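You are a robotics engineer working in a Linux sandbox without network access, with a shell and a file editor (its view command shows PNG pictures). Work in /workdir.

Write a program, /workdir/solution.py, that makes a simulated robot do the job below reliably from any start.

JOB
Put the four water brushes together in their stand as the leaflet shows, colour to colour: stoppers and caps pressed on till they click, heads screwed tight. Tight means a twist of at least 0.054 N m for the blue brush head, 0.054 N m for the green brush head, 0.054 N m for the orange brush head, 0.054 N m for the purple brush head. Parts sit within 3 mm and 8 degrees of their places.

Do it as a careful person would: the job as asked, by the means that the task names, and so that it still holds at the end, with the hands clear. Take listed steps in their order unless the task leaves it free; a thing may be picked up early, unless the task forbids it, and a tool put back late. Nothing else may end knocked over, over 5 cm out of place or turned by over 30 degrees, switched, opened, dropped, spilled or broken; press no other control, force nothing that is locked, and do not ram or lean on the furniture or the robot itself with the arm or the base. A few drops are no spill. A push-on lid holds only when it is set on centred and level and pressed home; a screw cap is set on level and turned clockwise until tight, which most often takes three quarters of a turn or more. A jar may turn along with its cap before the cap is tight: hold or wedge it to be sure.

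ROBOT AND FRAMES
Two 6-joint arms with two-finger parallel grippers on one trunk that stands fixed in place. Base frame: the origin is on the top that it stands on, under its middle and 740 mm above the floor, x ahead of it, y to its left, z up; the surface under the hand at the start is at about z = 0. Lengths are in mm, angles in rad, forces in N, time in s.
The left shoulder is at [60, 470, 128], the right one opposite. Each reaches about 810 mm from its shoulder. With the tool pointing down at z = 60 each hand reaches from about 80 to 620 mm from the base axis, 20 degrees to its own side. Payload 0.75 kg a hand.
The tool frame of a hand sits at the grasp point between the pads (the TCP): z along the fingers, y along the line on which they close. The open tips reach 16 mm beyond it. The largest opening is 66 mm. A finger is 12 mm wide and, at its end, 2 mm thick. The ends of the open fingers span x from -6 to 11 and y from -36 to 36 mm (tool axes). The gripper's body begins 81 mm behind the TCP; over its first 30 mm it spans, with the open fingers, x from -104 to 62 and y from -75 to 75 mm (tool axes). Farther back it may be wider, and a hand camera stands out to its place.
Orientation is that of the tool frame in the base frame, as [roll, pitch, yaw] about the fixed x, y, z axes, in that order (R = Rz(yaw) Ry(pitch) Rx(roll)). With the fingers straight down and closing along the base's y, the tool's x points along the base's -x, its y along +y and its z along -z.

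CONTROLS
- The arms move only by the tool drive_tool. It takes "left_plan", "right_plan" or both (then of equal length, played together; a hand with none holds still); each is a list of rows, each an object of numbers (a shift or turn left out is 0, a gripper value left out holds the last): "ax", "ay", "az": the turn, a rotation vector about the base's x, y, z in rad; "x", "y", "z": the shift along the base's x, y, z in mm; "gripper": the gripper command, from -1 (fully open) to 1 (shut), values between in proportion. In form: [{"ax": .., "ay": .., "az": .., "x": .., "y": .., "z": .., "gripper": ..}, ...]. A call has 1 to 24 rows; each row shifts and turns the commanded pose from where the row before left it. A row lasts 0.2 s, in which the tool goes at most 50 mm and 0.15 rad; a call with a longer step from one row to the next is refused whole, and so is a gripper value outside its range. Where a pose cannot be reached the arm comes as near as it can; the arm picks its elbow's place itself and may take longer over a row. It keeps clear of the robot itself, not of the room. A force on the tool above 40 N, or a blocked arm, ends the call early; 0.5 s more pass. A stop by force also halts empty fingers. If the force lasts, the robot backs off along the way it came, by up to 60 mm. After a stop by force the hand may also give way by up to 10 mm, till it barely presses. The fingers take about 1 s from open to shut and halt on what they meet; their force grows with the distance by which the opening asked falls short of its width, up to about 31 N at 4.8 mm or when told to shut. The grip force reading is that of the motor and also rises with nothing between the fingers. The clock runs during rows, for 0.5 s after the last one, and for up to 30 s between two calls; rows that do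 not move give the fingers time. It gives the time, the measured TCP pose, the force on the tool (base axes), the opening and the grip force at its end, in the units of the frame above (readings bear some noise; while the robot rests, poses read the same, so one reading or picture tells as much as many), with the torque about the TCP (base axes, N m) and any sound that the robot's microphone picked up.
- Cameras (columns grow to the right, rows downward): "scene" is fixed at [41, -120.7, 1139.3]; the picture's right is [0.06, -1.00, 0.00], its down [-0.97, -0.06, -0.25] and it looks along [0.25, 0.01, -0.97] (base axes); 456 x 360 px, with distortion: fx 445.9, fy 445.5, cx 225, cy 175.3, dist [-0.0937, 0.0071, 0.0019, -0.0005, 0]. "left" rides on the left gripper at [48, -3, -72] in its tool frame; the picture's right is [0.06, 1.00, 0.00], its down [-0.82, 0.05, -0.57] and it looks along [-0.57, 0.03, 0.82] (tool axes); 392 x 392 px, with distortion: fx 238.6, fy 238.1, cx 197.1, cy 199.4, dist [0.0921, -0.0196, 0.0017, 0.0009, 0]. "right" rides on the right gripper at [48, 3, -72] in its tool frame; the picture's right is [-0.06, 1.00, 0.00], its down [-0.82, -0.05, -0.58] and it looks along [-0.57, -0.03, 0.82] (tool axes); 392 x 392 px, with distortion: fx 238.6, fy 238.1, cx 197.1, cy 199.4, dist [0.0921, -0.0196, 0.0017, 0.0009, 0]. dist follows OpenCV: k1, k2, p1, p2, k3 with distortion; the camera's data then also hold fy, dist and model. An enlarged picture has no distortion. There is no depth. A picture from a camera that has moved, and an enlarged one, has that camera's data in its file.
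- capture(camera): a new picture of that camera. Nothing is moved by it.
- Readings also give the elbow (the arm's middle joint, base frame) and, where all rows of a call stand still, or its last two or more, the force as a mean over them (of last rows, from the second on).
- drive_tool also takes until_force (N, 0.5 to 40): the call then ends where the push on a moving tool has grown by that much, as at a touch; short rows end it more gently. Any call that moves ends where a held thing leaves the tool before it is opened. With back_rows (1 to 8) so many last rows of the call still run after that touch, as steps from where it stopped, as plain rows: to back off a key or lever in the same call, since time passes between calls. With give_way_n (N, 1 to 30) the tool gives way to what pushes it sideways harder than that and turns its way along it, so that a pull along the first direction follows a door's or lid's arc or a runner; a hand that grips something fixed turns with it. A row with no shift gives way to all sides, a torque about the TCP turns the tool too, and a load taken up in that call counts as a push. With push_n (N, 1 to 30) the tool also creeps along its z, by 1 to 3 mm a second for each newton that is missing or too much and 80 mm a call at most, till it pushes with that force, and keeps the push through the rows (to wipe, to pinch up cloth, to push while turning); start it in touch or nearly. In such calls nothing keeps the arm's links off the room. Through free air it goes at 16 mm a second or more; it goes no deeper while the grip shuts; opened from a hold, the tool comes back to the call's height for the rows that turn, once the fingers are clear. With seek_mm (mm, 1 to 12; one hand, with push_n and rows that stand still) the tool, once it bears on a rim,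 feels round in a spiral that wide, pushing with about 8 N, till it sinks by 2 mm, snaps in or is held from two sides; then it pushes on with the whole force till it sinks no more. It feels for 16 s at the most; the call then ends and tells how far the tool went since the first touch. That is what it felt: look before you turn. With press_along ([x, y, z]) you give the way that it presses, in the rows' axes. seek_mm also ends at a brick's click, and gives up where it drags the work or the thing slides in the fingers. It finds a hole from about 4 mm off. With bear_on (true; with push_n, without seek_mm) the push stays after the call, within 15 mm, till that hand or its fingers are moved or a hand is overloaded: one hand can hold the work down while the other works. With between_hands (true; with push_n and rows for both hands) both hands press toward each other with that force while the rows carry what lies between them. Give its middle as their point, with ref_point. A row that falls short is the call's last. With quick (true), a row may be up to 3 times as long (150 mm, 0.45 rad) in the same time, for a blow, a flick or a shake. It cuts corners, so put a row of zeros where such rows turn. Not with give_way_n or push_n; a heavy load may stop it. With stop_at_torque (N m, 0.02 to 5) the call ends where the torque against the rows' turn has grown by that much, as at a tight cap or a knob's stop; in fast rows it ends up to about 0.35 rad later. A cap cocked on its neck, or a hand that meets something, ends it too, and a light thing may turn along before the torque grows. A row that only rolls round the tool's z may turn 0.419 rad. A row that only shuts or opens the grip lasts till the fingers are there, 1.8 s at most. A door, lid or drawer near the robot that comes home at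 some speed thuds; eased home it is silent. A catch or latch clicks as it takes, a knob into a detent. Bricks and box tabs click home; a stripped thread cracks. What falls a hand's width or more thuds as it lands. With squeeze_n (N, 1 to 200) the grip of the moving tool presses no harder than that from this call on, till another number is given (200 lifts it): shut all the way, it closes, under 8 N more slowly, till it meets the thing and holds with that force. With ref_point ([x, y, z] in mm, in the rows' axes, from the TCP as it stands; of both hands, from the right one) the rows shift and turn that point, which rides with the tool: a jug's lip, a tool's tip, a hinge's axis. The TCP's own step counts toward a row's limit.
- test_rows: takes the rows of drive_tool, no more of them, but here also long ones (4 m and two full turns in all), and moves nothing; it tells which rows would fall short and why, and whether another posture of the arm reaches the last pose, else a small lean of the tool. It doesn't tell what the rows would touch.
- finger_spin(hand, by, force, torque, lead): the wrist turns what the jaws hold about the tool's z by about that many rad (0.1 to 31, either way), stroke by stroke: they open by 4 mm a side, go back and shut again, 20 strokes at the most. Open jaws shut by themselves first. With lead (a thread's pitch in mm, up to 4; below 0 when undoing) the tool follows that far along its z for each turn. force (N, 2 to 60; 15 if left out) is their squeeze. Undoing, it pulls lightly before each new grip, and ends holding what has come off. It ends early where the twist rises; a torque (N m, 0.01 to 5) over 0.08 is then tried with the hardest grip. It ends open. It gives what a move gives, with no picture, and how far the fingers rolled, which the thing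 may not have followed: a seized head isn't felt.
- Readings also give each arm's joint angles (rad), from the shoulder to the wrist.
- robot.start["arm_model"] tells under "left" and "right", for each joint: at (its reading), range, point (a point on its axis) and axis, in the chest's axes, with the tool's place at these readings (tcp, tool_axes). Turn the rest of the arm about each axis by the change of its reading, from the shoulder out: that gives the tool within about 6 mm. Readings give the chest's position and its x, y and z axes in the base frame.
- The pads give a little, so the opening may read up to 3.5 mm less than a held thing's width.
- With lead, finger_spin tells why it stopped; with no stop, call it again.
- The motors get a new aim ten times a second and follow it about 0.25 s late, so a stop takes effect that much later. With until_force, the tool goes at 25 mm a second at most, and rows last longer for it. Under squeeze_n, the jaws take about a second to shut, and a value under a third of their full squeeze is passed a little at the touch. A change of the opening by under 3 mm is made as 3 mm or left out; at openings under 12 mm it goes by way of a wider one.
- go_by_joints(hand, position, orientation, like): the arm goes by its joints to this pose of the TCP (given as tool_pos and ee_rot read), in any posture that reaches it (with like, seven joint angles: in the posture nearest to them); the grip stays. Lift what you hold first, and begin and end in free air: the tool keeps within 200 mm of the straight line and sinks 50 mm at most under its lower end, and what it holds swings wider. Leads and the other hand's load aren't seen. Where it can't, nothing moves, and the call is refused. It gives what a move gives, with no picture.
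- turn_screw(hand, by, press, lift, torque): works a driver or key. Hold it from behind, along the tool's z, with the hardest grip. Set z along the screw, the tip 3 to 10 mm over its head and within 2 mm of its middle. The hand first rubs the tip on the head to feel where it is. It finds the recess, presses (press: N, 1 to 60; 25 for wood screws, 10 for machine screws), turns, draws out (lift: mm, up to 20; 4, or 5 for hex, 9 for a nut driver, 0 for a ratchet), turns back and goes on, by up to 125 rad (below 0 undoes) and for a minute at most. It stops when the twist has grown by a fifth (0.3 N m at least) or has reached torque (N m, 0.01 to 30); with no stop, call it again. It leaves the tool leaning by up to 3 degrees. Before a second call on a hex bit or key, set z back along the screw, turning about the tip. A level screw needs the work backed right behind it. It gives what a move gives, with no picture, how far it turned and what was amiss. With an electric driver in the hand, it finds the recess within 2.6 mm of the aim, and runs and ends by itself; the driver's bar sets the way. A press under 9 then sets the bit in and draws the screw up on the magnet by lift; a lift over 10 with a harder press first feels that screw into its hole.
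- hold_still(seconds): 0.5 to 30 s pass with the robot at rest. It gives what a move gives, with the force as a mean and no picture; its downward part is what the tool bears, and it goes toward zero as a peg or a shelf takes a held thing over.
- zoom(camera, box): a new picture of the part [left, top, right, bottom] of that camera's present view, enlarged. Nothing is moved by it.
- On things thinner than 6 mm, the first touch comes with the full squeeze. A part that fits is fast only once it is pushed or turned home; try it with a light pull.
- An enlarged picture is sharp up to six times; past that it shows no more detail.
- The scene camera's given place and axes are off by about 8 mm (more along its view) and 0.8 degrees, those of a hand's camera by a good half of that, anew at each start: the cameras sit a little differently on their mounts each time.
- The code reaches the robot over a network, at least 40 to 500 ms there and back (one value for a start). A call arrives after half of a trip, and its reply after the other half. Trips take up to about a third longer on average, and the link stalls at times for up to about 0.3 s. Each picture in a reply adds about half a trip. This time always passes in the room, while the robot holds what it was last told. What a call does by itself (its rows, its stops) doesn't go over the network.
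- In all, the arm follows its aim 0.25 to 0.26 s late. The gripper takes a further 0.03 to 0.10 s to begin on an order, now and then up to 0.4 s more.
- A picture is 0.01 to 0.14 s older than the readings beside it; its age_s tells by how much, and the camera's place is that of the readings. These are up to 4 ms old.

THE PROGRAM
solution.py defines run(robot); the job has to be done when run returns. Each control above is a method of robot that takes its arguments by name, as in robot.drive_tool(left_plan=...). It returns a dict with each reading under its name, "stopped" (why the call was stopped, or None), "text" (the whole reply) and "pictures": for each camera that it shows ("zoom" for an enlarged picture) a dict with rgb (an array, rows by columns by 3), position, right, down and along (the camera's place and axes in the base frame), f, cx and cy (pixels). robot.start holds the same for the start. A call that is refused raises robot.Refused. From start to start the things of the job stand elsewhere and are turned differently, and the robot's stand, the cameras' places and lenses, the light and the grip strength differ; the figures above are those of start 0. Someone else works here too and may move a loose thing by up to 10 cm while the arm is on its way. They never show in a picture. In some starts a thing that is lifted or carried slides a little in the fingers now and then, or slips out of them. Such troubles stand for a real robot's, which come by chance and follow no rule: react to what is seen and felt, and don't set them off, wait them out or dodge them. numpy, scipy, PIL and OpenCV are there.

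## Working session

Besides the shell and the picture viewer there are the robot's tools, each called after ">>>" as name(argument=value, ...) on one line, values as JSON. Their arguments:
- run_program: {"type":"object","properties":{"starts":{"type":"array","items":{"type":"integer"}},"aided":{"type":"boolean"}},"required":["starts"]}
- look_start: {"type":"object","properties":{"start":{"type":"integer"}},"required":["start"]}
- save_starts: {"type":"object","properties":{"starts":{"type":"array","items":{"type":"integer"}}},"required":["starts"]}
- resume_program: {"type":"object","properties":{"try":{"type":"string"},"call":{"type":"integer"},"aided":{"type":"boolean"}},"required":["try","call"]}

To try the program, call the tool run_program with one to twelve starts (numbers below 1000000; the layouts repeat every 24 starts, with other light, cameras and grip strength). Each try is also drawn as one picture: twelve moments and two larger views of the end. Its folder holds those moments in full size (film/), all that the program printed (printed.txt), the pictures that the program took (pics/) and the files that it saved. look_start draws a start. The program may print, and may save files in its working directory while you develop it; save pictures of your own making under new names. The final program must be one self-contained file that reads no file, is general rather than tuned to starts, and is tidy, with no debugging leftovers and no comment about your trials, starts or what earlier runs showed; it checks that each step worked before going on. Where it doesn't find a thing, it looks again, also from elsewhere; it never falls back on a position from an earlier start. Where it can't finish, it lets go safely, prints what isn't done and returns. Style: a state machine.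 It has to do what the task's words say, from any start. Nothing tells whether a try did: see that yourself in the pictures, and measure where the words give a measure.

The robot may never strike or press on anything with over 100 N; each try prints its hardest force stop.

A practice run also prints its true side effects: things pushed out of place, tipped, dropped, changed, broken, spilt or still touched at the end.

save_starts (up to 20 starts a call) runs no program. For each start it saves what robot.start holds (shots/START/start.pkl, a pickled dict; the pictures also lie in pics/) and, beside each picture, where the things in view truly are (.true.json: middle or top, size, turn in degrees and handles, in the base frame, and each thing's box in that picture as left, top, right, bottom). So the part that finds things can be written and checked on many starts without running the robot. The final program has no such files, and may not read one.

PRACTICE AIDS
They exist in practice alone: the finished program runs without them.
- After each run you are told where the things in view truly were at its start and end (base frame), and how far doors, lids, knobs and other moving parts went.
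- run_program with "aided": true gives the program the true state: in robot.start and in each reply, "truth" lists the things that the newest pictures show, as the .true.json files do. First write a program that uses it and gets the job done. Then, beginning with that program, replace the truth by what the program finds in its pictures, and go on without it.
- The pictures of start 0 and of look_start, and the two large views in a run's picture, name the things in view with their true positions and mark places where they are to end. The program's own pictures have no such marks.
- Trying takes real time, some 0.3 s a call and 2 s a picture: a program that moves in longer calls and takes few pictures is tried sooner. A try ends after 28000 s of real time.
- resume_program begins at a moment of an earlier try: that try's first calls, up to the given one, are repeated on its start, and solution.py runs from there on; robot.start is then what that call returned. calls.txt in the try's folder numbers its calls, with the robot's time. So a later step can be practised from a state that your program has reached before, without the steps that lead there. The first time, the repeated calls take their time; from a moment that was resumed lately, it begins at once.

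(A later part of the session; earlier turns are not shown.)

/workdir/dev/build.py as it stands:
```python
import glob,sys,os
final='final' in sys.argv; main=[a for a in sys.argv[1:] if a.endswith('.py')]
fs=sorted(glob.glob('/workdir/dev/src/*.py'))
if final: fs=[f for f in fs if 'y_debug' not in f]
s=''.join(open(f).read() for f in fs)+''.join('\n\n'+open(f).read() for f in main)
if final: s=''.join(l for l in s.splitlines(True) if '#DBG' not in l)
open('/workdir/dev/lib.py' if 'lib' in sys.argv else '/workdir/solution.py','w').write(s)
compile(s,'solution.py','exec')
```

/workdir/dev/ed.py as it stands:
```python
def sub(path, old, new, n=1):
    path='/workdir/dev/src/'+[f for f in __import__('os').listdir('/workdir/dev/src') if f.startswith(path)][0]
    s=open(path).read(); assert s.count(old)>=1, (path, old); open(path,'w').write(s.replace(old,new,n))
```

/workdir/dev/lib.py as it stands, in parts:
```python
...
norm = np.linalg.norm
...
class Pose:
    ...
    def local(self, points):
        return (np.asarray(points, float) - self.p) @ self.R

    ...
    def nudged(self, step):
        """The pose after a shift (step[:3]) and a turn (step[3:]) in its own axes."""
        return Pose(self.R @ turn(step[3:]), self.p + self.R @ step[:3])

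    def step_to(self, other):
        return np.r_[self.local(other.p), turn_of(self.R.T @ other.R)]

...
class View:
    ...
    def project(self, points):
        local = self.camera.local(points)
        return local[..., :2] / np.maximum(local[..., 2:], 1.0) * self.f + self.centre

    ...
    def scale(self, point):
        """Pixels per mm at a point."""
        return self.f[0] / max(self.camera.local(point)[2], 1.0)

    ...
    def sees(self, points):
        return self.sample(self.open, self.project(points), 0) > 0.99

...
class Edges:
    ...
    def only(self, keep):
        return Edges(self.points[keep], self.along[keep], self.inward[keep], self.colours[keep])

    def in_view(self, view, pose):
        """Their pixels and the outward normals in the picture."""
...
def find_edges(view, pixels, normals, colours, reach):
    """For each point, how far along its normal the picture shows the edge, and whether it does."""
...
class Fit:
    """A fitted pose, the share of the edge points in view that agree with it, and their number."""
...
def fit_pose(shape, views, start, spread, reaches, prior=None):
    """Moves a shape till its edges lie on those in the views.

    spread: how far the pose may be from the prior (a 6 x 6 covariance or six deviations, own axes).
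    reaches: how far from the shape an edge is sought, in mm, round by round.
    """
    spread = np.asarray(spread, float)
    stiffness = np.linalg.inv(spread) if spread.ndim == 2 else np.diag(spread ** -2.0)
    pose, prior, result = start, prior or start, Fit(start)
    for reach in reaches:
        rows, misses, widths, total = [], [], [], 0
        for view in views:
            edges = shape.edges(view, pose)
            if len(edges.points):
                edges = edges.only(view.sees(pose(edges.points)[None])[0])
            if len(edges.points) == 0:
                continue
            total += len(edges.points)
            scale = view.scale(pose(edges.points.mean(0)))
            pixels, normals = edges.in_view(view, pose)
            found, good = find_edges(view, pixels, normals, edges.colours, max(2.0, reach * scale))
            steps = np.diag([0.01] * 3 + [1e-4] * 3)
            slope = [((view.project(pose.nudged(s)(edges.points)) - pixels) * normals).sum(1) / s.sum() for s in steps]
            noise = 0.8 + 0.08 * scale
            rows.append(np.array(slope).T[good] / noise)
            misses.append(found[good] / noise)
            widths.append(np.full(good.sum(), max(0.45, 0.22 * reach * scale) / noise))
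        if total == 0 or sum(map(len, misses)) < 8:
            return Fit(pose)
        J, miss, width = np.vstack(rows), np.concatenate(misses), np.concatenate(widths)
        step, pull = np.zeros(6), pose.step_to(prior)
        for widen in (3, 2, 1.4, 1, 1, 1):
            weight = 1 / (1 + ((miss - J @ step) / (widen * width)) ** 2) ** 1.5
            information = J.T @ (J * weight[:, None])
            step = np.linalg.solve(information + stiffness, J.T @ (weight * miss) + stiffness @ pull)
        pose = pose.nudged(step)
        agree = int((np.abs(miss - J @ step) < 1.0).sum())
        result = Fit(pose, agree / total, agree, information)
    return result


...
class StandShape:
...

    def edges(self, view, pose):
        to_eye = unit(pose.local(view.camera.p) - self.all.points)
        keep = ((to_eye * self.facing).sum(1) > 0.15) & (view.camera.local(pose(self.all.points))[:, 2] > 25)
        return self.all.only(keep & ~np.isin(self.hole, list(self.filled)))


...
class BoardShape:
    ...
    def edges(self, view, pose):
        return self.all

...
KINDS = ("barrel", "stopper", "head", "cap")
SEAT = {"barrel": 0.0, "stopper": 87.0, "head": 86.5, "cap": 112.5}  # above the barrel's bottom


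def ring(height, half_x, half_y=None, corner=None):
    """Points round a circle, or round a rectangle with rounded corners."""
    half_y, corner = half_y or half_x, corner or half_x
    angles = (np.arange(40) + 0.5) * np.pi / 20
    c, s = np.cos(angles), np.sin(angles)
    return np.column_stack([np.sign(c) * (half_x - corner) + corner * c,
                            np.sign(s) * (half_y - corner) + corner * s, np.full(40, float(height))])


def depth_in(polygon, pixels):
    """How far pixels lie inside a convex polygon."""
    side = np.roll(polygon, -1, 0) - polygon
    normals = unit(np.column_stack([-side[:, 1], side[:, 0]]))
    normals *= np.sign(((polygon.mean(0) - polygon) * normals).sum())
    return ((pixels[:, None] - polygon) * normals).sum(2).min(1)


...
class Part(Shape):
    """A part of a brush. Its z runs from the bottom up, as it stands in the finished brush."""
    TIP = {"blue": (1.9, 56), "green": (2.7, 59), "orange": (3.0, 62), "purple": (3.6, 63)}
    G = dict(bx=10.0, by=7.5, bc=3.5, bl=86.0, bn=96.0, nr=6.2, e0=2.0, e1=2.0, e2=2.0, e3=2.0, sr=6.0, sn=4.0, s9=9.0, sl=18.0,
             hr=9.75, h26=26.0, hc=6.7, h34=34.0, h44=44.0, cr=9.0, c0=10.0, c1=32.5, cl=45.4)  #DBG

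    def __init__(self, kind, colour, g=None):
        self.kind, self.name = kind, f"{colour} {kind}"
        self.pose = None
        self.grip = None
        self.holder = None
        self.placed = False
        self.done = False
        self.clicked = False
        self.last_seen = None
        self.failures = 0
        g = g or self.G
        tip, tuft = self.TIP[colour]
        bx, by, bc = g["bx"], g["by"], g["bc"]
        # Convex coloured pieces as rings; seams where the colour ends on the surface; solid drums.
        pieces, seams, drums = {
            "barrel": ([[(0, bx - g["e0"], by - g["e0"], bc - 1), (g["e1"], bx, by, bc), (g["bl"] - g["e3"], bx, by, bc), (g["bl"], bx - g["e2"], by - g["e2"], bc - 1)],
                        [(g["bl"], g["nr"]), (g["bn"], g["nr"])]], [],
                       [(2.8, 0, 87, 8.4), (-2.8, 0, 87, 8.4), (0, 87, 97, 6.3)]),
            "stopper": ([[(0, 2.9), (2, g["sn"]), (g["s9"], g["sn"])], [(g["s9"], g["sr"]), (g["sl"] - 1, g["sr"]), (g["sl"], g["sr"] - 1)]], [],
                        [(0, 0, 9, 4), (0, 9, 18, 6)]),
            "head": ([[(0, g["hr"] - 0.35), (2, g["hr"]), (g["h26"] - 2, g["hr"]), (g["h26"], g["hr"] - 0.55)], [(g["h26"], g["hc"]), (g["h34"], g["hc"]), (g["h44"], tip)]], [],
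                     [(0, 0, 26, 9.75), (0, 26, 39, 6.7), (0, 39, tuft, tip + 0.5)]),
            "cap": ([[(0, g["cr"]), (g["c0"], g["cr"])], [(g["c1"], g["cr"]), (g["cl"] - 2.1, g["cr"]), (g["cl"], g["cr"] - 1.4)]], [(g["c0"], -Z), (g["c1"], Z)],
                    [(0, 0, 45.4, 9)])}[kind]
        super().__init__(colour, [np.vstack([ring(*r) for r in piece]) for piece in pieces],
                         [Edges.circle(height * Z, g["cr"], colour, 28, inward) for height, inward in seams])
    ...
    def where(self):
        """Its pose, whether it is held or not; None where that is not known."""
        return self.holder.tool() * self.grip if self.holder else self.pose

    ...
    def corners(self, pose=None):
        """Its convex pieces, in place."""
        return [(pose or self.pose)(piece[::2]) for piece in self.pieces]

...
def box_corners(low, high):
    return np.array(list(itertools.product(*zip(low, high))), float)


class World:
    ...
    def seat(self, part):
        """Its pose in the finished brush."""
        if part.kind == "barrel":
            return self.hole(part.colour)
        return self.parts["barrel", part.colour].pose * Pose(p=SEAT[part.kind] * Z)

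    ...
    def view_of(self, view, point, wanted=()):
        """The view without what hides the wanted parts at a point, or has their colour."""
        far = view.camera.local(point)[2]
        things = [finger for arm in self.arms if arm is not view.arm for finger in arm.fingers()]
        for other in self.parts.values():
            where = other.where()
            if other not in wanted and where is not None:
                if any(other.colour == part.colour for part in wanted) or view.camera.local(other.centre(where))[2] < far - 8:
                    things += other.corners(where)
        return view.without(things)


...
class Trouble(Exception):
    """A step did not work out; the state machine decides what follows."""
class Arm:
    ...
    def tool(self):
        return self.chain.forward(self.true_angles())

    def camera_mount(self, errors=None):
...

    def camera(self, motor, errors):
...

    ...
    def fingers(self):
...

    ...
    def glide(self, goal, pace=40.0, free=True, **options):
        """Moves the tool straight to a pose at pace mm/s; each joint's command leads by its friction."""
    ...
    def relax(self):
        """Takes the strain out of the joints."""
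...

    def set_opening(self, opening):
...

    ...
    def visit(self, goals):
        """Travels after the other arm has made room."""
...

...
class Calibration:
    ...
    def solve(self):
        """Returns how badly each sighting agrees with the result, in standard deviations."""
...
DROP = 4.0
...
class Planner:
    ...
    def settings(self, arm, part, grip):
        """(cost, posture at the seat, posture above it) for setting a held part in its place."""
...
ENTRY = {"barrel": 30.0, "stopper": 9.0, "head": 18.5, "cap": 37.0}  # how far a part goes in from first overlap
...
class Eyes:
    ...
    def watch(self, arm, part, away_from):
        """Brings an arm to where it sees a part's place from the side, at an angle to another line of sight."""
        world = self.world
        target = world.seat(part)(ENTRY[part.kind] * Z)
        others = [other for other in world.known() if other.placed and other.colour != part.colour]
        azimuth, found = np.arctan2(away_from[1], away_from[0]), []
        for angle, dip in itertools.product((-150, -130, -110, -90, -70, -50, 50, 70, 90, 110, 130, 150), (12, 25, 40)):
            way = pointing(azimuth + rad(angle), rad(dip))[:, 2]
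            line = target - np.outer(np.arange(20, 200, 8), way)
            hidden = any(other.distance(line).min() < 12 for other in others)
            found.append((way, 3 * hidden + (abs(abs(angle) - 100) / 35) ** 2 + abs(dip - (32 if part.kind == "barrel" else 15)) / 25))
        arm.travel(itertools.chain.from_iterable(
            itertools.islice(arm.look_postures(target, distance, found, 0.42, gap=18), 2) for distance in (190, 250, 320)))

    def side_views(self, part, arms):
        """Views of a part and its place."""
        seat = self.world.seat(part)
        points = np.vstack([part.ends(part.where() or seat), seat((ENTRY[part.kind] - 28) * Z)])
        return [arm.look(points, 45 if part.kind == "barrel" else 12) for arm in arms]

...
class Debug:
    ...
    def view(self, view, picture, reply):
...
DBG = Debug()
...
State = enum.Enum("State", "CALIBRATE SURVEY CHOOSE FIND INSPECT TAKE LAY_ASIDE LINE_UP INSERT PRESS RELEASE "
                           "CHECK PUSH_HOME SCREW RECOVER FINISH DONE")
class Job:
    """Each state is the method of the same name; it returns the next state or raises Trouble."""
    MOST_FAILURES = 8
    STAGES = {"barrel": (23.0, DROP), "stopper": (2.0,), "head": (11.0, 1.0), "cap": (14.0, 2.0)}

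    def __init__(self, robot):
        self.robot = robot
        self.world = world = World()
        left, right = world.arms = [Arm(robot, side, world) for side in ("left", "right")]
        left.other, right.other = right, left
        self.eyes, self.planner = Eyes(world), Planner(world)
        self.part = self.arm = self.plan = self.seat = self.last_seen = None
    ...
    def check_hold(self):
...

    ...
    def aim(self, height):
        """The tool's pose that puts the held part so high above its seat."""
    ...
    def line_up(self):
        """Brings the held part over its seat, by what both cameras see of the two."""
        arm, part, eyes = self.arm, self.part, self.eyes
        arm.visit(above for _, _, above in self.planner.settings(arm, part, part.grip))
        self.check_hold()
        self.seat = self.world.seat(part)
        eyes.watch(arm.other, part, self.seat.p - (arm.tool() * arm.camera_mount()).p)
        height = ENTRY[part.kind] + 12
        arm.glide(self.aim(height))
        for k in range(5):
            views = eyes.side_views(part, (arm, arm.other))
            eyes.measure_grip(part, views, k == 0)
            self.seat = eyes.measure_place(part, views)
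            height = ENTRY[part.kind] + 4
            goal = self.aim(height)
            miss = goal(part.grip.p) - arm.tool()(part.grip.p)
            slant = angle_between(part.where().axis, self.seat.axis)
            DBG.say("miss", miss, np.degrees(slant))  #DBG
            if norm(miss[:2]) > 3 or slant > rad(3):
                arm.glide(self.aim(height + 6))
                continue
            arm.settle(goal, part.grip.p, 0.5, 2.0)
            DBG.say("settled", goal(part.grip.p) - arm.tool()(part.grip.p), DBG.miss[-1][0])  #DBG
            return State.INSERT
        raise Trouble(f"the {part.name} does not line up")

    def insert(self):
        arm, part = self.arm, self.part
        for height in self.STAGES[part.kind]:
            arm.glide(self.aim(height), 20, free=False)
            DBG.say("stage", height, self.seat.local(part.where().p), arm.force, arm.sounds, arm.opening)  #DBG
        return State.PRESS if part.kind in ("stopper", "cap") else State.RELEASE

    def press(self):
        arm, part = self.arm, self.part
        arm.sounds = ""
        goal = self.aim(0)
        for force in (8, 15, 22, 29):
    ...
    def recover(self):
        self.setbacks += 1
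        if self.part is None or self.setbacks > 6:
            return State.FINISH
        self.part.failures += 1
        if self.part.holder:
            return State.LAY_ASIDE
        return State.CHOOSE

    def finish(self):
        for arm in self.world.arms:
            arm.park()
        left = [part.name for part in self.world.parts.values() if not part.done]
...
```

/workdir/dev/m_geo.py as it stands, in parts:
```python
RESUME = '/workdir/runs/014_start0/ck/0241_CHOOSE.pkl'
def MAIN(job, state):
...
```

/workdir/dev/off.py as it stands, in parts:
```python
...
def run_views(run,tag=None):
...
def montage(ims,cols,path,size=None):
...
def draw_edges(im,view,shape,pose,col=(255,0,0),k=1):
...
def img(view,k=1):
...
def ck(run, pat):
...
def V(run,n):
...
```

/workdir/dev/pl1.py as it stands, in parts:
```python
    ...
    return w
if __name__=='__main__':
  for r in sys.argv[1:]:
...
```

View /workdir/my/m.png

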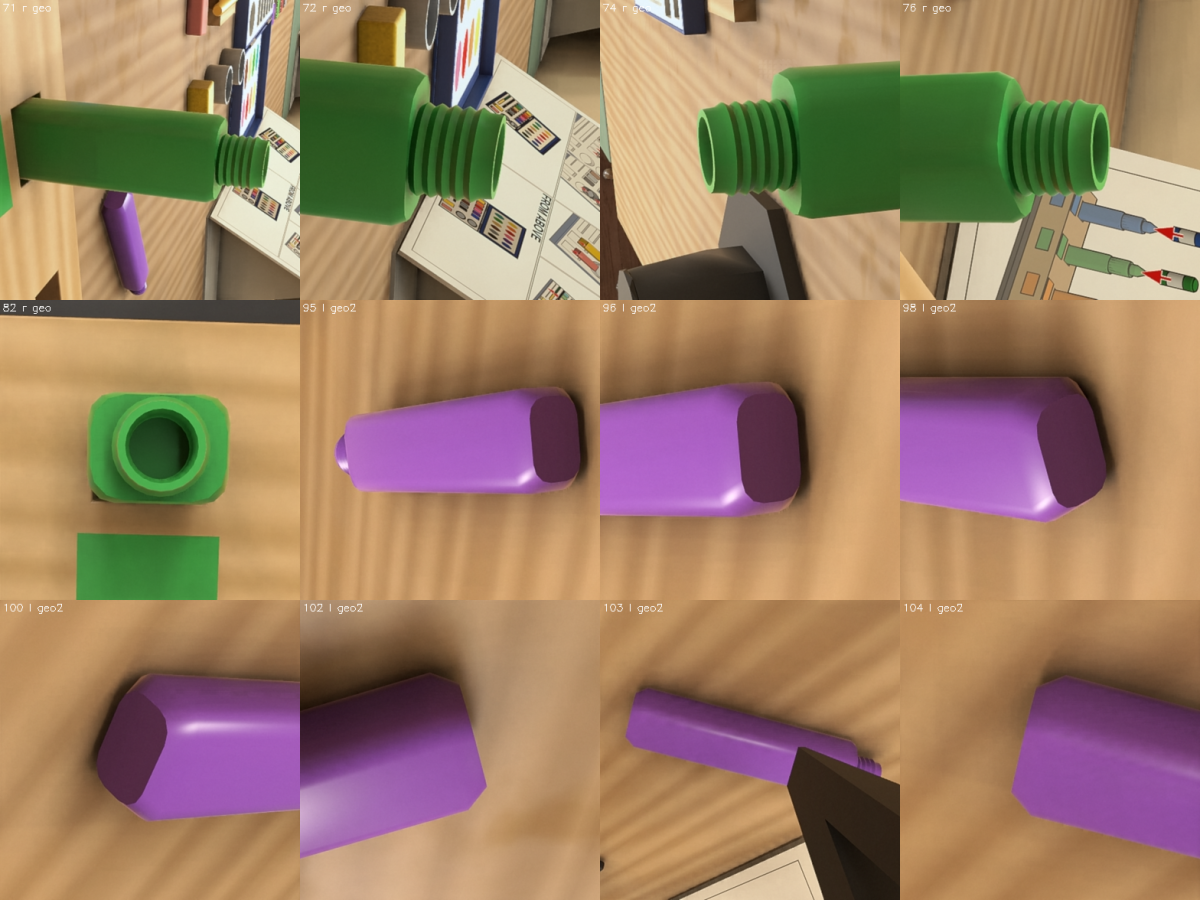

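```bash
cd /workdir/dev && python3 - <<'EOF'
from ed import *
sub('d_parts','''def ring(height, half_x, half_y=None, corner=None):
    """Points round a circle, or round a rectangle with rounded corners."""
    half_y, corner = half_y or half_x, corner or half_x
    angles = (np.arange(40) + 0.5) * np.pi / 20
    c, s = np.cos(angles), np.sin(angles)
    return np.column_stack([np.sign(c) * (half_x - corner) + corner * c,
                            np.sign(s) * (half_y - corner) + corner * s, np.full(40, float(height))])
''','''def ring(height, half_x, half_y=None, power=2.0):
    """Points round a circle, or round a superellipse."""
    angles = np.arange(40) * np.pi / 20
    round_ = np.column_stack([np.cos(angles), np.sin(angles)])
    flat = round_ / norm(round_, power, axis=1, keepdims=True) * [half_x, half_y or half_x]
    return np.column_stack([flat, np.full(40, float(height))])
''')
sub('d_parts','''G = dict(bx=10.0, by=7.5, bc=3.5, bl=86.0, bn=96.0, nr=6.2, e0=2.0, e1=2.0, e2=2.0, e3=2.0, sr=6.0, sn=4.0, s9=9.0, sl=18.0,
             hr''','''G = dict(bx=10.3, by=7.8, bc=4.0, bl=86.0, bn=97.0, nr=6.4, e0=0.8, e1=3.5, e2=0.85, e3=2.0, n1=1.5, n2=5.6, sr=6.0, sn=4.0, s9=9.0, sl=18.0, hr''')
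sub('d_parts','''[[(0, bx - g["e0"], by - g["e0"], bc - 1), (g["e1"], bx, by, bc), (g["bl"] - g["e3"], bx, by, bc), (g["bl"], bx - g["e2"], by - g["e2"], bc - 1)],
                        [(g["bl"], g["nr"]), (g["bn"], g["nr"])]]''','''[[(0, bx * g["e0"], by * g["e0"], bc), (g["e1"], bx, by, bc), (g["bl"] - g["e3"], bx, by, bc), (g["bl"], bx * g["e2"], by * g["e2"], bc)],
                        [(g["bl"], g["nr"]), (g["bn"] - g["n1"], g["nr"]), (g["bn"], g["n2"])]]''')
sub('b_','''            rows.append(np.array(slope).T[good] / noise)
''','''            swell = np.zeros((len(pixels), len(views)))
            swell[:, views.index(view)] = 0.25 + 0.05 * scale
            rows.append(np.hstack([np.array(slope).T, swell])[good] / noise)
''')
sub('b_','''        step, pull = np.zeros(6), pose.step_to(prior)
''','''        step, pull = np.zeros(len(stiffness)), np.r_[pose.step_to(prior), np.zeros(len(views))]
''')
sub('b_','''        pose = pose.nudged(step)
        agree = int((np.abs(miss - J @ step) < 1.0).sum())
        result = Fit(pose, agree / total, agree, information)''','''        pose = pose.nudged(step[:6])
        agree = int((np.abs(miss - J @ step) < 1.0).sum())
        result = Fit(pose, agree / total, agree, information[:6, :6])''')
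sub('b_','''    stiffness = np.linalg.inv(spread) if spread.ndim == 2 else np.diag(spread ** -2.0)
''','''    stiffness = np.eye(6 + len(views))
    stiffness[:6, :6] = np.linalg.inv(spread) if spread.ndim == 2 else np.diag(spread ** -2.0)
''')
sub('b_','''    reaches: how far from the shape an edge is sought, in mm, round by round.
''','''    reaches: how far from the shape an edge is sought, in mm, round by round.
    Each view may show all outlines a little swollen or shrunk; that is fitted along.
''')
EOF
python3 build.py lib; cat > ba3.py <<'EOF'
from off import *
def ba(kind, sets, keys, g=None, rounds=3, out=None):
    """sets: list of (colour, pose, [views]); every view gets its own small camera shift and swell"""
    g=dict(g or Part.G); sets=[[c,p,vs,[np.zeros(6) for v in vs]] for c,p,vs in sets]
    for it in range(rounds):
        H=np.zeros((len(keys),)*2); b=np.zeros(len(keys)); res=[]; sw=[]
        for S in sets:
            c,pose,vs,ds=S; part=Part(kind,c,g); alts=[Part(kind,c,{**g,k:g[k]+0.01}) for k in keys]
            n=6+7*len(vs); rows=[]; rhs=[]
            for i,v in enumerate(vs):
                P=pose.nudged(ds[i]); part.lowest=getattr(v,'lowest',-1e9); e=part.edges(v,P); 
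                if len(e.points)==0: continue
                e=e.only(v.sees(P(e.points)[None])[0]&(e.points[:,2]>-1))
                if len(e.points)<5: continue
                px,nn=e.in_view(v,P); sc=v.scale(P(e.points.mean(0))); f,good=find_edges(v,px,nn,e.colours,max(2,(1.5 if it==0 else 0.8)*sc))
                def sd(pt,P,q):
                    hs=[cv2.convexHull(v.project(P(pc)).astype(np.float32),returnPoints=False)[:,0] for pc in pt.pieces]
                    return np.max([depth_in(v.project(P(pc))[h],q) for pc,h in zip(pt.pieces,hs)],0)
                base=sd(part,P,px); on=np.abs(base)<0.3
                Jg=np.array([(sd(a,P,px)-base)/0.01 for a in alts]).T*on[:,None]
                if kind=='cap':
                    for k,s in (('c0',0),('c1',1)):
                        if k in keys:
                            m=~on&(np.abs(e.points[:,2]-g[k])<0.01); Jg[m,keys.index(k)]=((v.project(P(e.points+0.01*Z))-px)*nn).sum(1)[m]/0.01
                Jp=np.array([((v.project(P.nudged(s)(e.points))-px)*nn).sum(1)/s.sum() for s in np.diag([.01]*3+[1e-4]*3)]).T
                J=np.zeros((len(px),len(keys)+n)); J[:,:len(keys)]=Jg; J[:,len(keys):len(keys)+6]=Jp; o=len(keys)+6+7*i; J[:,o:o+6]=Jp; J[:,o+6]=1
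                w=np.sqrt(good/(1+(f/(0.5+0.12*sc))**2))/(0.5+0.06*sc)
                rows.append(J*w[:,None]); rhs.append(f*w); res+=list(f[good]/sc)
            J=np.vstack(rows); r=np.concatenate(rhs); A=J.T@J; B=J.T@r; K=len(keys)
            pr=np.r_[np.zeros(K),[1e-2]*3,1,1,1 if kind=='barrel' else 1e6,np.tile([1/.3**2]*3+[1/.002**2]*3+[1/.15**2],len(vs))]
            A+=np.diag(pr); B[K+6:]-=pr[K+6:]*np.concatenate([np.r_[d,0] for d in ds])
            Ai=np.linalg.inv(A[K:,K:]); H+=A[:K,:K]-A[:K,K:]@Ai@A[K:,:K]; b+=B[:K]-A[:K,K:]@Ai@B[K:]; S.append((Ai,A[K:,:K],B[K:]))
        d=np.linalg.solve(H+np.eye(len(keys))*2,b)
        for S in sets:
            Ai,C,B=S.pop(); x=Ai@(B-C@d); S[1]=S[1].nudged(x[:6])
            for i in range(len(S[2])): S[3][i]=S[3][i]+x[6+7*i:12+7*i]; sw.append(x[12+7*i])
        for k,x in zip(keys,d): g[k]+=x
        print(round(np.median(np.abs(res)),3),'swell',round(np.mean(sw),2),{k:round(float(g[k]),2) for k in keys})
    print(np.round(np.sqrt(np.diag(np.linalg.inv(H+1e-3*np.eye(len(keys))))),2))
    return g,sets
if __name__=='__main__':
    job=ck('014_start0','0241_C'); w=job.world
    a=run_views('015_start0','geo'); b=run_views('015_start0','geo2')
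    for v in a: v.lowest=50
    sets=[]
    for c,vs in (('green',a),('purple',b)):
        p=w.parts['barrel',c]; p.lowest=50 if c=='green' else -1e9
        sets.append((c,fit_pose(p,vs,p.pose,(5,5,5,.1,.1,.1),(5,4,3,2,1)).pose,vs))
    for run,ns,c,k in (('014_start0',(35,36,37),'blue','0117'),('014_start0',(64,65,66),'green','0218'),('013_start0',(35,36,37),'blue','0117')):
        p=ck(run,k).part; vs=[V(run,n) for n in ns]; sets.append((c,fit_pose(p,vs,p.pose,(5,5,5,.1,.1,.1),(5,4,3,2,1)).pose,vs))
    g,sets=ba('barrel',sets,['bx','by','bc','bl','bn','nr','e0','e1','e2','e3','n1','n2'],rounds=7)
    print('floor',sets[0][1].p, [s[1].p[2] for s in sets])
    ims=[]
    for si,vi in ((0,1),(0,3),(0,5),(1,3),(1,5),(1,9)):
        c,pose,vs,ds=sets[si]; ims.append(draw_edges(img(vs[vi],2),vs[vi],Part('barrel',c,g),pose.nudged(ds[vi]),(255,255,0),2))
    montage(ims,3,'/workdir/my/m.png',520)
EOF
python3 ba3.py
```

```text
0.298 swell -0.01 {'bx': 10.45, 'by': 7.92, 'bc': 4.5, 'bl': 85.5, 'bn': 97.13, 'nr': 6.45, 'e0': 0.79, 'e1': 4.1, 'e2': 0.9, 'e3': 1.98, 'n1': 1.99, 'n2': 5.86}
0.11 swell -0.03 {'bx': 10.48, 'by': 7.98, 'bc': 4.73, 'bl': 85.31, 'bn': 97.15, 'nr': 6.5, 'e0': 0.79, 'e1': 4.19, 'e2': 0.92, 'e3': 2.14, 'n1': 2.98, 'n2': 5.94}
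0.08 swell -0.04 {'bx': 10.47, 'by': 8.0, 'bc': 4.88, 'bl': 85.23, 'bn': 97.13, 'nr': 6.53, 'e0': 0.79, 'e1': 4.19, 'e2': 0.92, 'e3': 2.38, 'n1': 3.07, 'n2': 5.91}
0.076 swell -0.04 {'bx': 10.47, 'by': 8.01, 'bc': 4.94, 'bl': 85.15, 'bn': 97.07, 'nr': 6.54, 'e0': 0.79, 'e1': 4.15, 'e2': 0.93, 'e3': 2.45, 'n1': 3.12, 'n2': 5.9}
0.075 swell -0.04 {'bx': 10.47, 'by': 8.02, 'bc': 4.96, 'bl': 85.11, 'bn': 97.05, 'nr': 6.55, 'e0': 0.79, 'e1': 4.14, 'e2': 0.93, 'e3': 2.5, 'n1': 3.13, 'n2': 5.9}
0.074 swell -0.04 {'bx': 10.46, 'by': 8.02, 'bc': 4.99, 'bl': 85.11, 'bn': 97.05, 'nr': 6.56, 'e0': 0.79, 'e1': 4.11, 'e2': 0.93, 'e3': 2.57, 'n1': 3.14, 'n2': 5.9}
0.074 swell -0.04 {'bx': 10.46, 'by': 8.02, 'bc': 4.99, 'bl': 85.09, 'bn': 97.05, 'nr': 6.56, 'e0': 0.79, 'e1': 4.1, 'e2': 0.93, 'e3': 2.62, 'n1': 3.15, 'n2': 5.91}
[0.01 0.01 0.05 0.09 0.09 0.01 0.   0.06 0.   0.09 0.12 0.02]
floor [284.26511441  31.55350434  16.33717773] [np.float64(16.337177725599762), np.float64(9.391600898291971), np.float64(8.992967063953486), np.float64(10.064993086607252), np.float64(8.740527397646714)]
```

View /workdir/my/m.png

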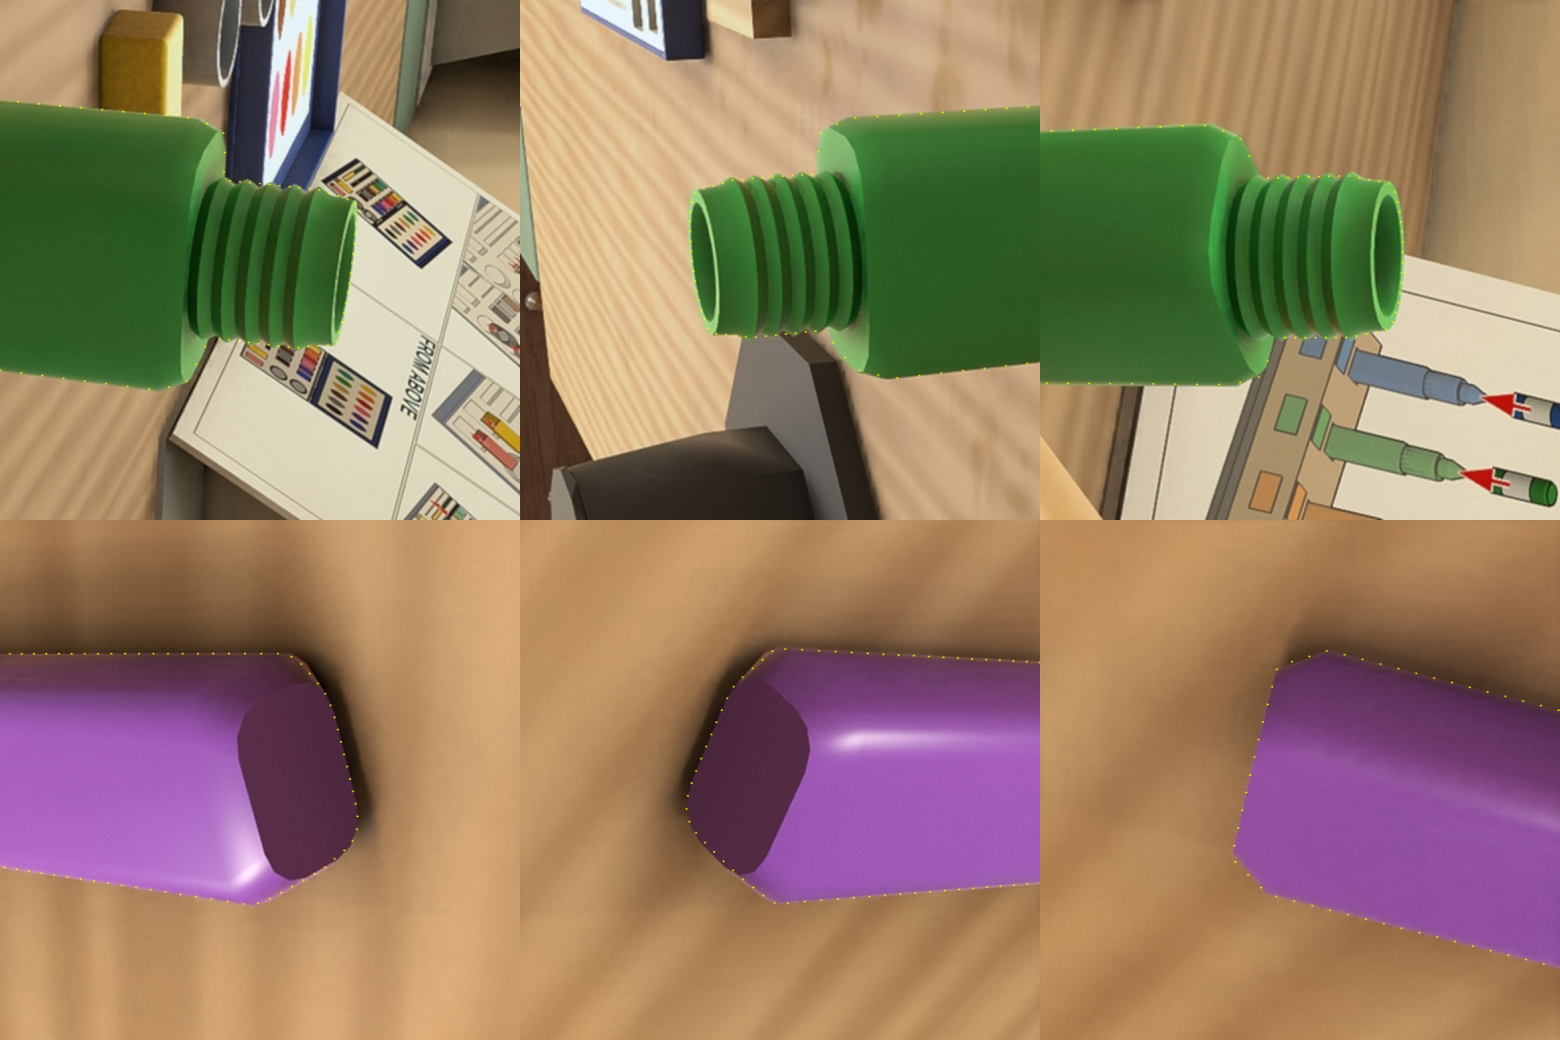

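```bash
cd /workdir/dev && python3 - <<'EOF'
from ed import *
sub('d_parts','bx=10.3, by=7.8, bc=4.0, bl=86.0, bn=97.0, nr=6.4, e0=0.8, e1=3.5, e2=0.85, e3=2.0, n1=1.5, n2=5.6','bx=10.5, by=8.0, bc=5.0, bl=85.1, bn=97.0, nr=6.55, e0=0.79, e1=4.0, e2=0.92, e3=2.5, n1=3.0, n2=5.9')
sub('d_parts','[(2.8, 0, 87, 8.4), (-2.8, 0, 87, 8.4), (0, 87, 97, 6.3)]','[(2.6, 0, 85, 8.6), (-2.6, 0, 85, 8.6), (0, 85, 97, 6.6)]')
sub('d_parts','"stopper": 87.0, "head": 86.5, "cap": 112.5','"stopper": 88.0, "head": 85.5, "cap": 111.5')
sub('e_','''        things = [finger for arm in self.arms if arm is not view.arm for finger in arm.fingers()]
''','''        things = [finger for arm in self.arms if arm is not view.arm for finger in arm.fingers()]
        for part in wanted[:1]:
            things += [self.stand(mark) for mark in self.stand_shape.marks(part.colour, self.stand.local(view.camera.p))]
''')
sub('c_','''    def edges(self, view, pose):
''','''    def marks(self, colour, eye):
        """Corners of the marks of a colour that can be seen from a point."""
        g, x = self.g, self.HOLE_X[colour]
        top = box_corners((x - g["px"], g["p0"], self.TOP), (x + g["px"], g["p1"], self.TOP))
        side = box_corners((x - g["px"], g["b0"], g["s0"]), (x + g["px"], g["b0"], g["s1"]))
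        return [top, side] if eye[1] < g["b0"] else [top]

    def edges(self, view, pose):
''')
sub('h_','''        target = world.seat(part)(ENTRY[part.kind] * Z)
        others =''','''        target = world.seat(part)((ENTRY[part.kind] + 35 * (part.kind == "barrel")) * Z)
        others =''')
sub('h_','''abs(dip - (32 if part.kind == "barrel" else 15)) / 25))
''','''abs(dip - 15) / 25))
        arm.set_opening(66)
''')
sub('h_','found, 0.42, gap=18)','found, 0.25, gap=18)')
sub('h_','45 if part.kind == "barrel" else 12','20 if part.kind == "barrel" else 12')
sub('z_','"barrel": (23.0, DROP)','"barrel": (21.0, DROP)')
sub('z_','''arm.force, arm.sounds, arm.opening)  #DBG
        return State.PRESS''','''arm.force, arm.sounds, arm.opening)  #DBG
            self.check_hold()
            if self.seat.local(part.where().p)[2] > height + 5:
                arm.relax()
                arm.glide(self.aim(ENTRY[part.kind] + 12))
                raise Trouble(f"the {part.name} is caught on a rim")
        return State.PRESS''')
sub('z_','''        if self.part.holder:
            return State.LAY_ASIDE
''','''        if self.part.holder:
            try:
                self.check_hold()
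            except Trouble:
                return State.CHOOSE
            return State.LINE_UP if self.part.failures % 3 else State.LAY_ASIDE
''')
sub('z_','''        arm.visit(above for _, _, above in self.planner.settings(arm, part, part.grip))
        self.check_hold()
        self.seat = self.world.seat(part)
        eyes.watch(arm.other, part, self.seat.p - (arm.tool() * arm.camera_mount()).p)
''','''        self.seat = self.world.seat(part)
        if norm(self.seat.local(part.where().p)[:2]) > 15:
            arm.visit(above for _, _, above in self.planner.settings(arm, part, part.grip))
            self.check_hold()
            eyes.watch(arm.other, part, self.seat.p - (arm.tool() * arm.camera_mount()).p)
''')
sub('z_','self.setbacks > 6','self.setbacks > 60')
EOF
cat > m_stop.py <<'EOF'
STOP = lambda job, state: job.part is not None and job.part.kind == 'head' or job.setbacks > 4
EOF
cat > rs.sh <<'EOF'
#!/bin/bash
# rs.sh run call-prefix [extra main files]
f=$(ls /workdir/runs/$1*/ck/$2* | head -1); echo "RESUME = '$f'" > /workdir/dev/m_res.py; shift; shift
cd /workdir/dev; python3 build.py m_res.py "$@"; echo $f
EOF
chmod +x rs.sh; ./rs.sh 014_start0 0110_CHOOSE m_stop.py
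```

```text
/workdir/runs/014_start0/ck/0110_CHOOSE.pkl
```

>>> resume_program(try="014_start0", call=110, aided=true)

```text
start 0: the program ran to its end; ended at 676 s after 307 calls; force stops 0; side effects: none; picture: runs/016_start0/film.png
truly, at the start (base frame, mm): brush stand middle [312.0, 25.0, 23.0], turned -1.0 degrees; blue brush barrel middle [282.0, 168.0, 8.0], turned -90.0 degrees; green brush barrel middle [208.0, 265.0, 8.0], turned -130.0 degrees; orange brush barrel middle [345.0, 106.0, 8.0], turned -97.0 degrees; purple brush barrel middle [426.0, 211.0, 8.0], turned -68.0 degrees; blue stopper middle [200.0, -68.0, 6.0], turned 142.0 degrees; blue brush head middle [338.0, -76.0, 10.0], turned -114.0 degrees; blue brush cap middle [307.0, -162.0, 9.0], turned 107.0 degrees; green stopper middle [202.0, -127.0, 6.0], turned -152.0 degrees; green brush head middle [448.0, -136.0, 10.0], turned -72.0 degrees; green brush cap middle [288.0, -86.0, 9.0], turned -83.0 degrees; orange stopper middle [437.0, -189.0, 6.0], turned 47.0 degrees; orange brush head middle [397.0, -500.0, 8.0], turned -40.0 degrees; orange brush cap middle [348.0, -195.0, 9.0], turned -43.0 degrees; purple stopper middle [362.0, -472.0, 6.0], turned -12.0 degrees; purple brush head middle [246.0, -458.0, 8.0], turned -108.0 degrees
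truly, at the end (base frame, mm): brush stand middle [312.0, 25.0, 23.0], turned -1.0 degrees; blue brush barrel middle [222.0, 31.0, 65.0], turned 179.0 degrees; green brush barrel middle [282.0, 30.0, 65.0], turned 179.0 degrees; orange brush barrel middle [342.0, 29.0, 65.0], turned 179.0 degrees; purple brush barrel middle [402.0, 28.0, 65.0], turned 179.0 degrees; blue stopper middle [222.0, 32.0, 114.0], turned -63.0 degrees; blue brush head middle [338.0, -76.0, 10.0], turned -114.0 degrees; blue brush cap middle [307.0, -162.0, 9.0], turned 107.0 degrees; green stopper middle [282.0, 30.0, 113.0], turned -71.0 degrees; green brush head middle [448.0, -136.0, 10.0], turned -72.0 degrees; green brush cap middle [288.0, -86.0, 9.0], turned -83.0 degrees; orange stopper middle [342.0, 29.0, 113.0], turned -62.0 degrees; orange brush head middle [397.0, -500.0, 8.0], turned -41.0 degrees; orange brush cap middle [348.0, -195.0, 9.0], turned -43.0 degrees; purple stopper middle [402.0, 28.0, 114.0], turned -91.0 degrees; purple brush head middle [246.0, -458.0, 8.0], turned -108.0 degrees
```

```bash
cd /workdir/runs/016_start0 && grep -v "== \(CHOOSE\|RELEASE\|INSERT\|CHECK\|PRESS\|RECOVER\|TAKE\|LINE\)" log.txt | cut -d']' -f2- | cut -c1-170 | head -170
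```

```text
 == INSPECT blue barrel (real 82 cpu 0)
 noted ['blue barrel'] unknown [] leads 9
 measured green barrel 1.00 30 [1.53 1.13 1.85] [ 0.77 -0.64 -0.  ]
 measured orange barrel 1.00 107 [0.93 0.48 1.98] [ 0.99 -0.12  0.01]
 measured blue barrel 0.96 285 [1.27 0.22 1.52] [ 1.  0. -0.]
 height 1.51
 plan left 1 30.00 50 30.00 0.04 0.54 [ 2.5   0.   10.64] [0.74 0.52 1.65 0.35 1.38 0.6 ]
 aimed blue barrel 0.97 148 [ 0.94 -0.53 -0.2 ] [-0.   -0.    1.49]
 shut 20.00 31.00 [ 0.11  0.53 -0.39] [ 1.46 -1.02  3.26]
 grip 0.76 140 [ 0.12  1.36  0.32  1.   -0.21 -0.04] at [ 2.   -0.07 10.24]
 stand 0.87 106 [ 0.1   0.28  0.66 -0.    0.01 -0.26]
 miss [ 0.4  -0.55 -7.78] 0.77
 settled [-0.12 -0.25  1.08] 2
 stage 21.00 [ 0.27  0.2  21.93] [ 1.2 -1.5  4.2]  20.00
 stage 4.00 [ 0.34 -0.05  4.89] [ 0.3 -0.9  4.7]  20.00
 seating blue barrel 0.86 164 [0.12 1.52 0.9  0.7  0.01 0.16]
 truth [2.   2.02 0.4 ]
 == INSPECT green barrel (real 127 cpu 2)
 noted ['green barrel'] unknown [] leads 9
 measured green barrel 0.99 293 [1.7  0.5  1.47] [ 0.76 -0.64 -0.  ]
 height 1.30
 plan left 1 30.00 50 30.00 0.01 0.34 [ 2.5   0.   10.45] [0.87 0.3  2.04 0.08 1.33 0.13]
 aimed green barrel 0.99 152 [ 0.41 -0.69  0.11] [ 0.  -0.   1.3]
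 shut 20.00 30.60 [-0.44  0.81 -0.67] [ 0.87 -1.17  4.21]
 grip 0.80 134 [ 0.08  0.73  0.01 -0.15 -0.19 -0.53] at [ 2.4  -0.09 10.17]
 stand 0.88 148 [-0.28  0.61  0.52 -0.03  0.12 -0.05]
 miss [-1.48 -0.74 -7.15] 0.56
 settled [ 0.37 -0.09 -0.13] 4
 stage 21.00 [-0.62 -0.9  21.33] [-0.8  0.9  4.1]  20.00
 stage 4.00 [ 0.02 -0.99  4.73] [-0.1 -1.9  4. ]  20.00
 seating green barrel 0.89 166 [-0.43  0.77  0.53 -0.02 -0.08 -0.21]
 truth [2.35 1.57 0.03]
 == INSPECT orange barrel (real 181 cpu 3)
 noted ['orange barrel'] unknown [] leads 9
 measured orange barrel 0.97 283 [1.35 0.3  1.09] [ 0.99 -0.12 -0.  ]
 height 1.06
 plan left 1 22.00 50 30.00 0.61 0.96 [ 2.5   0.   10.37] [0.79 0.73 1.21 0.24 1.51 0.62]
 aimed orange barrel 0.98 152 [ 0.66  0.03 -0.31] [ 0.   -0.    1.05]
 shut 20.00 30.90 [-0.03 -0.51  0.3 ] [-1.68  2.06  3.15]
 grip 0.91 172 [ 0.12 -0.4   0.27  0.01 -0.15 -0.03] at [ 2.08 -0.02 10.32]
 stand 0.86 88 [-0.32  0.01  0.13 -0.02  0.02 -0.08]
 miss [ 0.26  1.18 -7.71] 0.33
 settled [ 0.15 -0.47  0.92] 4
 stage 21.00 [-0.68 -0.66 22.03] [ 0.7 -0.7  4.1]  20.00
 stage 4.00 [-0.61 -0.2   5.82] [ 0.6 -1.1  4.1]  20.00
 seating orange barrel 0.97 182 [-0.78 -0.47  0.58  0.1  -0.14  0.12]
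 truth [ 1.91 -0.08  0.08]
 == INSPECT purple barrel (real 235 cpu 5)
 noted ['purple barrel'] unknown [] leads 9
 measured purple barrel 0.97 282 [1.5  0.43 0.2 ] [ 0.93  0.37 -0.  ]
 height 0.19
 plan left 1 22.00 50 30.00 0.33 0.65 [ 2.5   0.   10.39] [0.47 0.65 1.37 0.29 1.39 0.76]
 aimed purple barrel 0.99 154 [0.15 0.29 0.08] [ 0.   -0.    0.18]
 shut 20.00 31.50 [ 0.22  0.81 -0.57] [0.79 0.09 3.66]
 grip 0.89 158 [ 0.22 -1.56  1.08  0.32 -0.21  0.45] at [ 0.47  0.04 12.16]
 stand 0.76 61 [ 1.15 -0.75 -0.58 -0.03  0.04  0.21]
 miss [ 2.74  1.18 -9.21] 0.33
 settled [ 0.18  0.3  -0.04] 2
 stage 21.00 [-1.32 -1.06 23.02] [ 1.4 -2.2  4.1]  20.00
 stage 4.00 [-0.95 -0.86  4.34] [-0.6 -2.2  3.7]  20.00
 seating purple barrel 0.93 163 [-0.3  -1.49  0.45  0.   -0.26  1.41]
 truth [ 2.25 -1.35 -0.05]
 == INSPECT blue stopper (real 292 cpu 6)
 noted ['blue stopper'] unknown [] leads 9
 measured blue stopper 0.91 147 [ 0.82  1.81 -0.16] [ 0.79 -0.61 -0.04]
 height -0.49
 plan right 1 30.00 16 21.00 0.07 0.32 [ 2.5   0.   12.93] [0.94 0.42 1.85 0.7  0.98 1.17]
 aimed blue stopper 0.94 76 [-0.04  0.1  -0.06] [ 0.    0.   -0.49]
 shut 10.40 31.00 [ 0.02 -0.73 -0.43] [0.22 0.54 4.11]
 grip 0.78 71 [-0.25  0.78 -0.39 -1.62 -1.55  0.03] at [ 2.01 -0.71 11.65]
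 stack 0.94 127 [ 1.7   0.88  0.9   0.45 -0.28  2.9 ]
 miss [ 1.04  0.04 -8.64] 2.65
 settled [ 0.6   0.02 -0.41] 6
 stage 2.00 [-0.03  1.32  3.43] [-0.7  2.3  5.1]  10.40
 press 8 [-0.93  0.3   0.81] 0.18 [-0.16  0.13  6.05]  10.40
 press 15 [-0.22  0.66  0.85] 0.36 [1.06 0.84 9.91]  10.40
 press 22 [-0.77  0.28  0.83] 0.34 [-3.33 -4.17 12.09]  10.40
 press 29 [0.34 0.64 0.6 ] 0.17 [-0.91 -1.27 17.89]  10.40
 stack 0.88 102 [ 1.88  0.96  1.09  0.36 -0.41  4.98]
 seating blue stopper 0.86 68 [ 0.02  0.72  1.3   1.6  -1.11 -0.09]
 truth [2.87 0.84 1.38]
 == INSPECT green stopper (real 373 cpu 7)
 noted ['green stopper'] unknown [] leads 9
 measured green stopper 0.88 145 [ 0.07  1.62 -0.81] [ 0.88  0.47 -0.04]
 height -1.11
 plan right 1 30.00 16 21.00 0.03 0.26 [ 2.5   0.   12.93] [1.02 0.6  1.52 0.27 1.52 0.44]
 aimed green stopper 1.00 81 [-0.    0.02  0.01] [-0.01 -0.01 -1.1 ]
 shut 10.40 30.40 [ 0.4  -0.55 -0.89] [0.23 2.1  5.43]
 grip 0.94 87 [-0.09  0.43 -0.04 -1.83  0.49 -0.01] at [ 1.33  0.06 12.13]
 stack 0.89 120 [ 0.43  0.53  0.59  0.15 -0.18  1.01]
 miss [ 0.1   0.14 -8.83] 1.80
 settled [-0.69 -0.3  -1.54] 6
 stage 2.00 [0.52 0.9  3.22] [2.1 0.5 4.6]  10.40
 press 8 [0.42 0.43 1.02] 0.24 [1.11 1.41 5.24]  10.40
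 press 15 [0.47 0.15 0.67] 0.04 [-1.96 -2.5   9.45]  10.40
    reply drive_tool right ['heard: snap'] None
 press 22 [ 0.81 -0.18 -0.01] 0.20 [-1.52 -1.96 12.11]  10.40
 press 29 [ 1.37  0.06 -0.1 ] 0.31 [-1.45 -1.15 16.91]  10.40
 stack 0.94 110 [1.01 0.53 0.94 0.25 0.02 1.96]
 seating green stopper 0.95 69 [ 0.   -0.03  0.09 -0.35  0.32  0.03]
 truth [2.93 0.88 1.03]
 == INSPECT orange stopper (real 456 cpu 9)
 noted ['orange stopper'] unknown [] leads 9
 measured orange stopper 0.99 163 [ 0.27 -1.49 -1.75] [-0.68 -0.73 -0.01]
 height -1.82
 plan right 1 22.00 16 21.00 0.72 0.97 [ 2.5   0.   12.56] [0.59 0.32 1.95 0.18 0.5  2.77]
 aimed orange stopper 0.99 82 [-0.1  -0.04  0.12] [-0.    0.   -1.82]
 shut 10.40 30.40 [-0.51  0.06 -0.31] [1.44 0.96 4.3 ]
 grip 0.92 90 [-0.   -0.86 -0.72 -0.13 -1.11  0.01] at [ 1.86 -0.33 13.52]
 stack 0.90 120 [ 0.1   0.19  0.45 -0.06 -0.22  0.52]
 miss [ 1.67  0.07 -7.36] 1.31
 settled [-0.92 -0.44 -0.94] 6
 stage 2.00 [1.04 0.29 1.72] [2.7 0.3 4.5]  10.40
 press 8 [1.21 0.45 0.79] 0.22 [3.65 3.46 5.52]  10.40
 press 15 [0.9  0.01 0.56] 0.19 [1.   0.88 9.54]  10.40
 press 22 [ 1.24 -0.03  0.32] 0.08 [-2.16 -2.75 13.09]  10.40
    reply drive_tool right ['heard: snap'] None
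 press 29 [ 0.95 -0.03 -0.27] 0.15 [ 0.91  0.03 18.2 ]  10.40
 stack 0.91 108 [ 0.95  0.39  0.33  0.13 -0.4   0.53]
 seating orange stopper 0.86 64 [-0.09 -0.21  0.05 -0.81  0.38 -0.1 ]
 truth [2.06 0.53 0.37]
 == INSPECT purple stopper (real 540 cpu 10)
 noted ['purple stopper'] unknown [] leads 9
 measured orange head 0.91 80 [-3.1  -1.34 -0.98] [-0.01 -0.99 -0.15]
 measured purple stopper 0.93 150 [-3.24 -0.72 -0.87] [-0.98  0.2  -0.03]
 height -1.12
 plan right 1 22.00 16 21.00 1.35 1.59 [ 2.5  0.  12.6] [ 0.08 -0.13  2.6  -0.4   0.3  -2.49]
 aimed purple stopper 0.96 80 [-0.23 -0.82 -0.32] [-0.    0.   -1.12]
 shut 10.40 31.20 [ 0.39 -0.71  0.42] [-0.3  -0.12  4.25]
 grip 0.88 87 [-0.32 -1.94 -0.69 -0.07 -1.75  0.03] at [ 1.68 -0.86 13.9 ]
 stack 0.94 126 [-0.53  0.48 -0.05 -0.18  0.1  -0.23]
 miss [ 0.96  0.71 -7.81] 1.30
 settled [-0.18  0.43  1.26] 5
 stage 2.00 [ 0.3 -0.3  4.3] [1.5 0.6 3.3]  10.40
 press 8 [ 0.13 -0.91  1.28] 0.23 [-5.25 -3.88  4.86]  10.40
 press 15 [ 0.79 -0.51  0.93] 0.26 [3.22 2.1  9.9 ]  10.40
 press 22 [ 0.95 -0.14  0.77] 0.16 [-6.59 -5.31 13.46]  10.40
 press 29 [1.25 0.46 0.29] 0.36 [-1.77 -1.35 18.02]  10.40
 stack 0.93 115 [-0.01  1.23  0.09  0.51 -0.11 -0.3 ]
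 seating purple stopper 0.99 80 [ 0.35  0.43  1.44  1.81 -0.19  0.01]
 truth [1.93 0.62 0.52]
 == INSPECT blue head (real 620 cpu 11)
```

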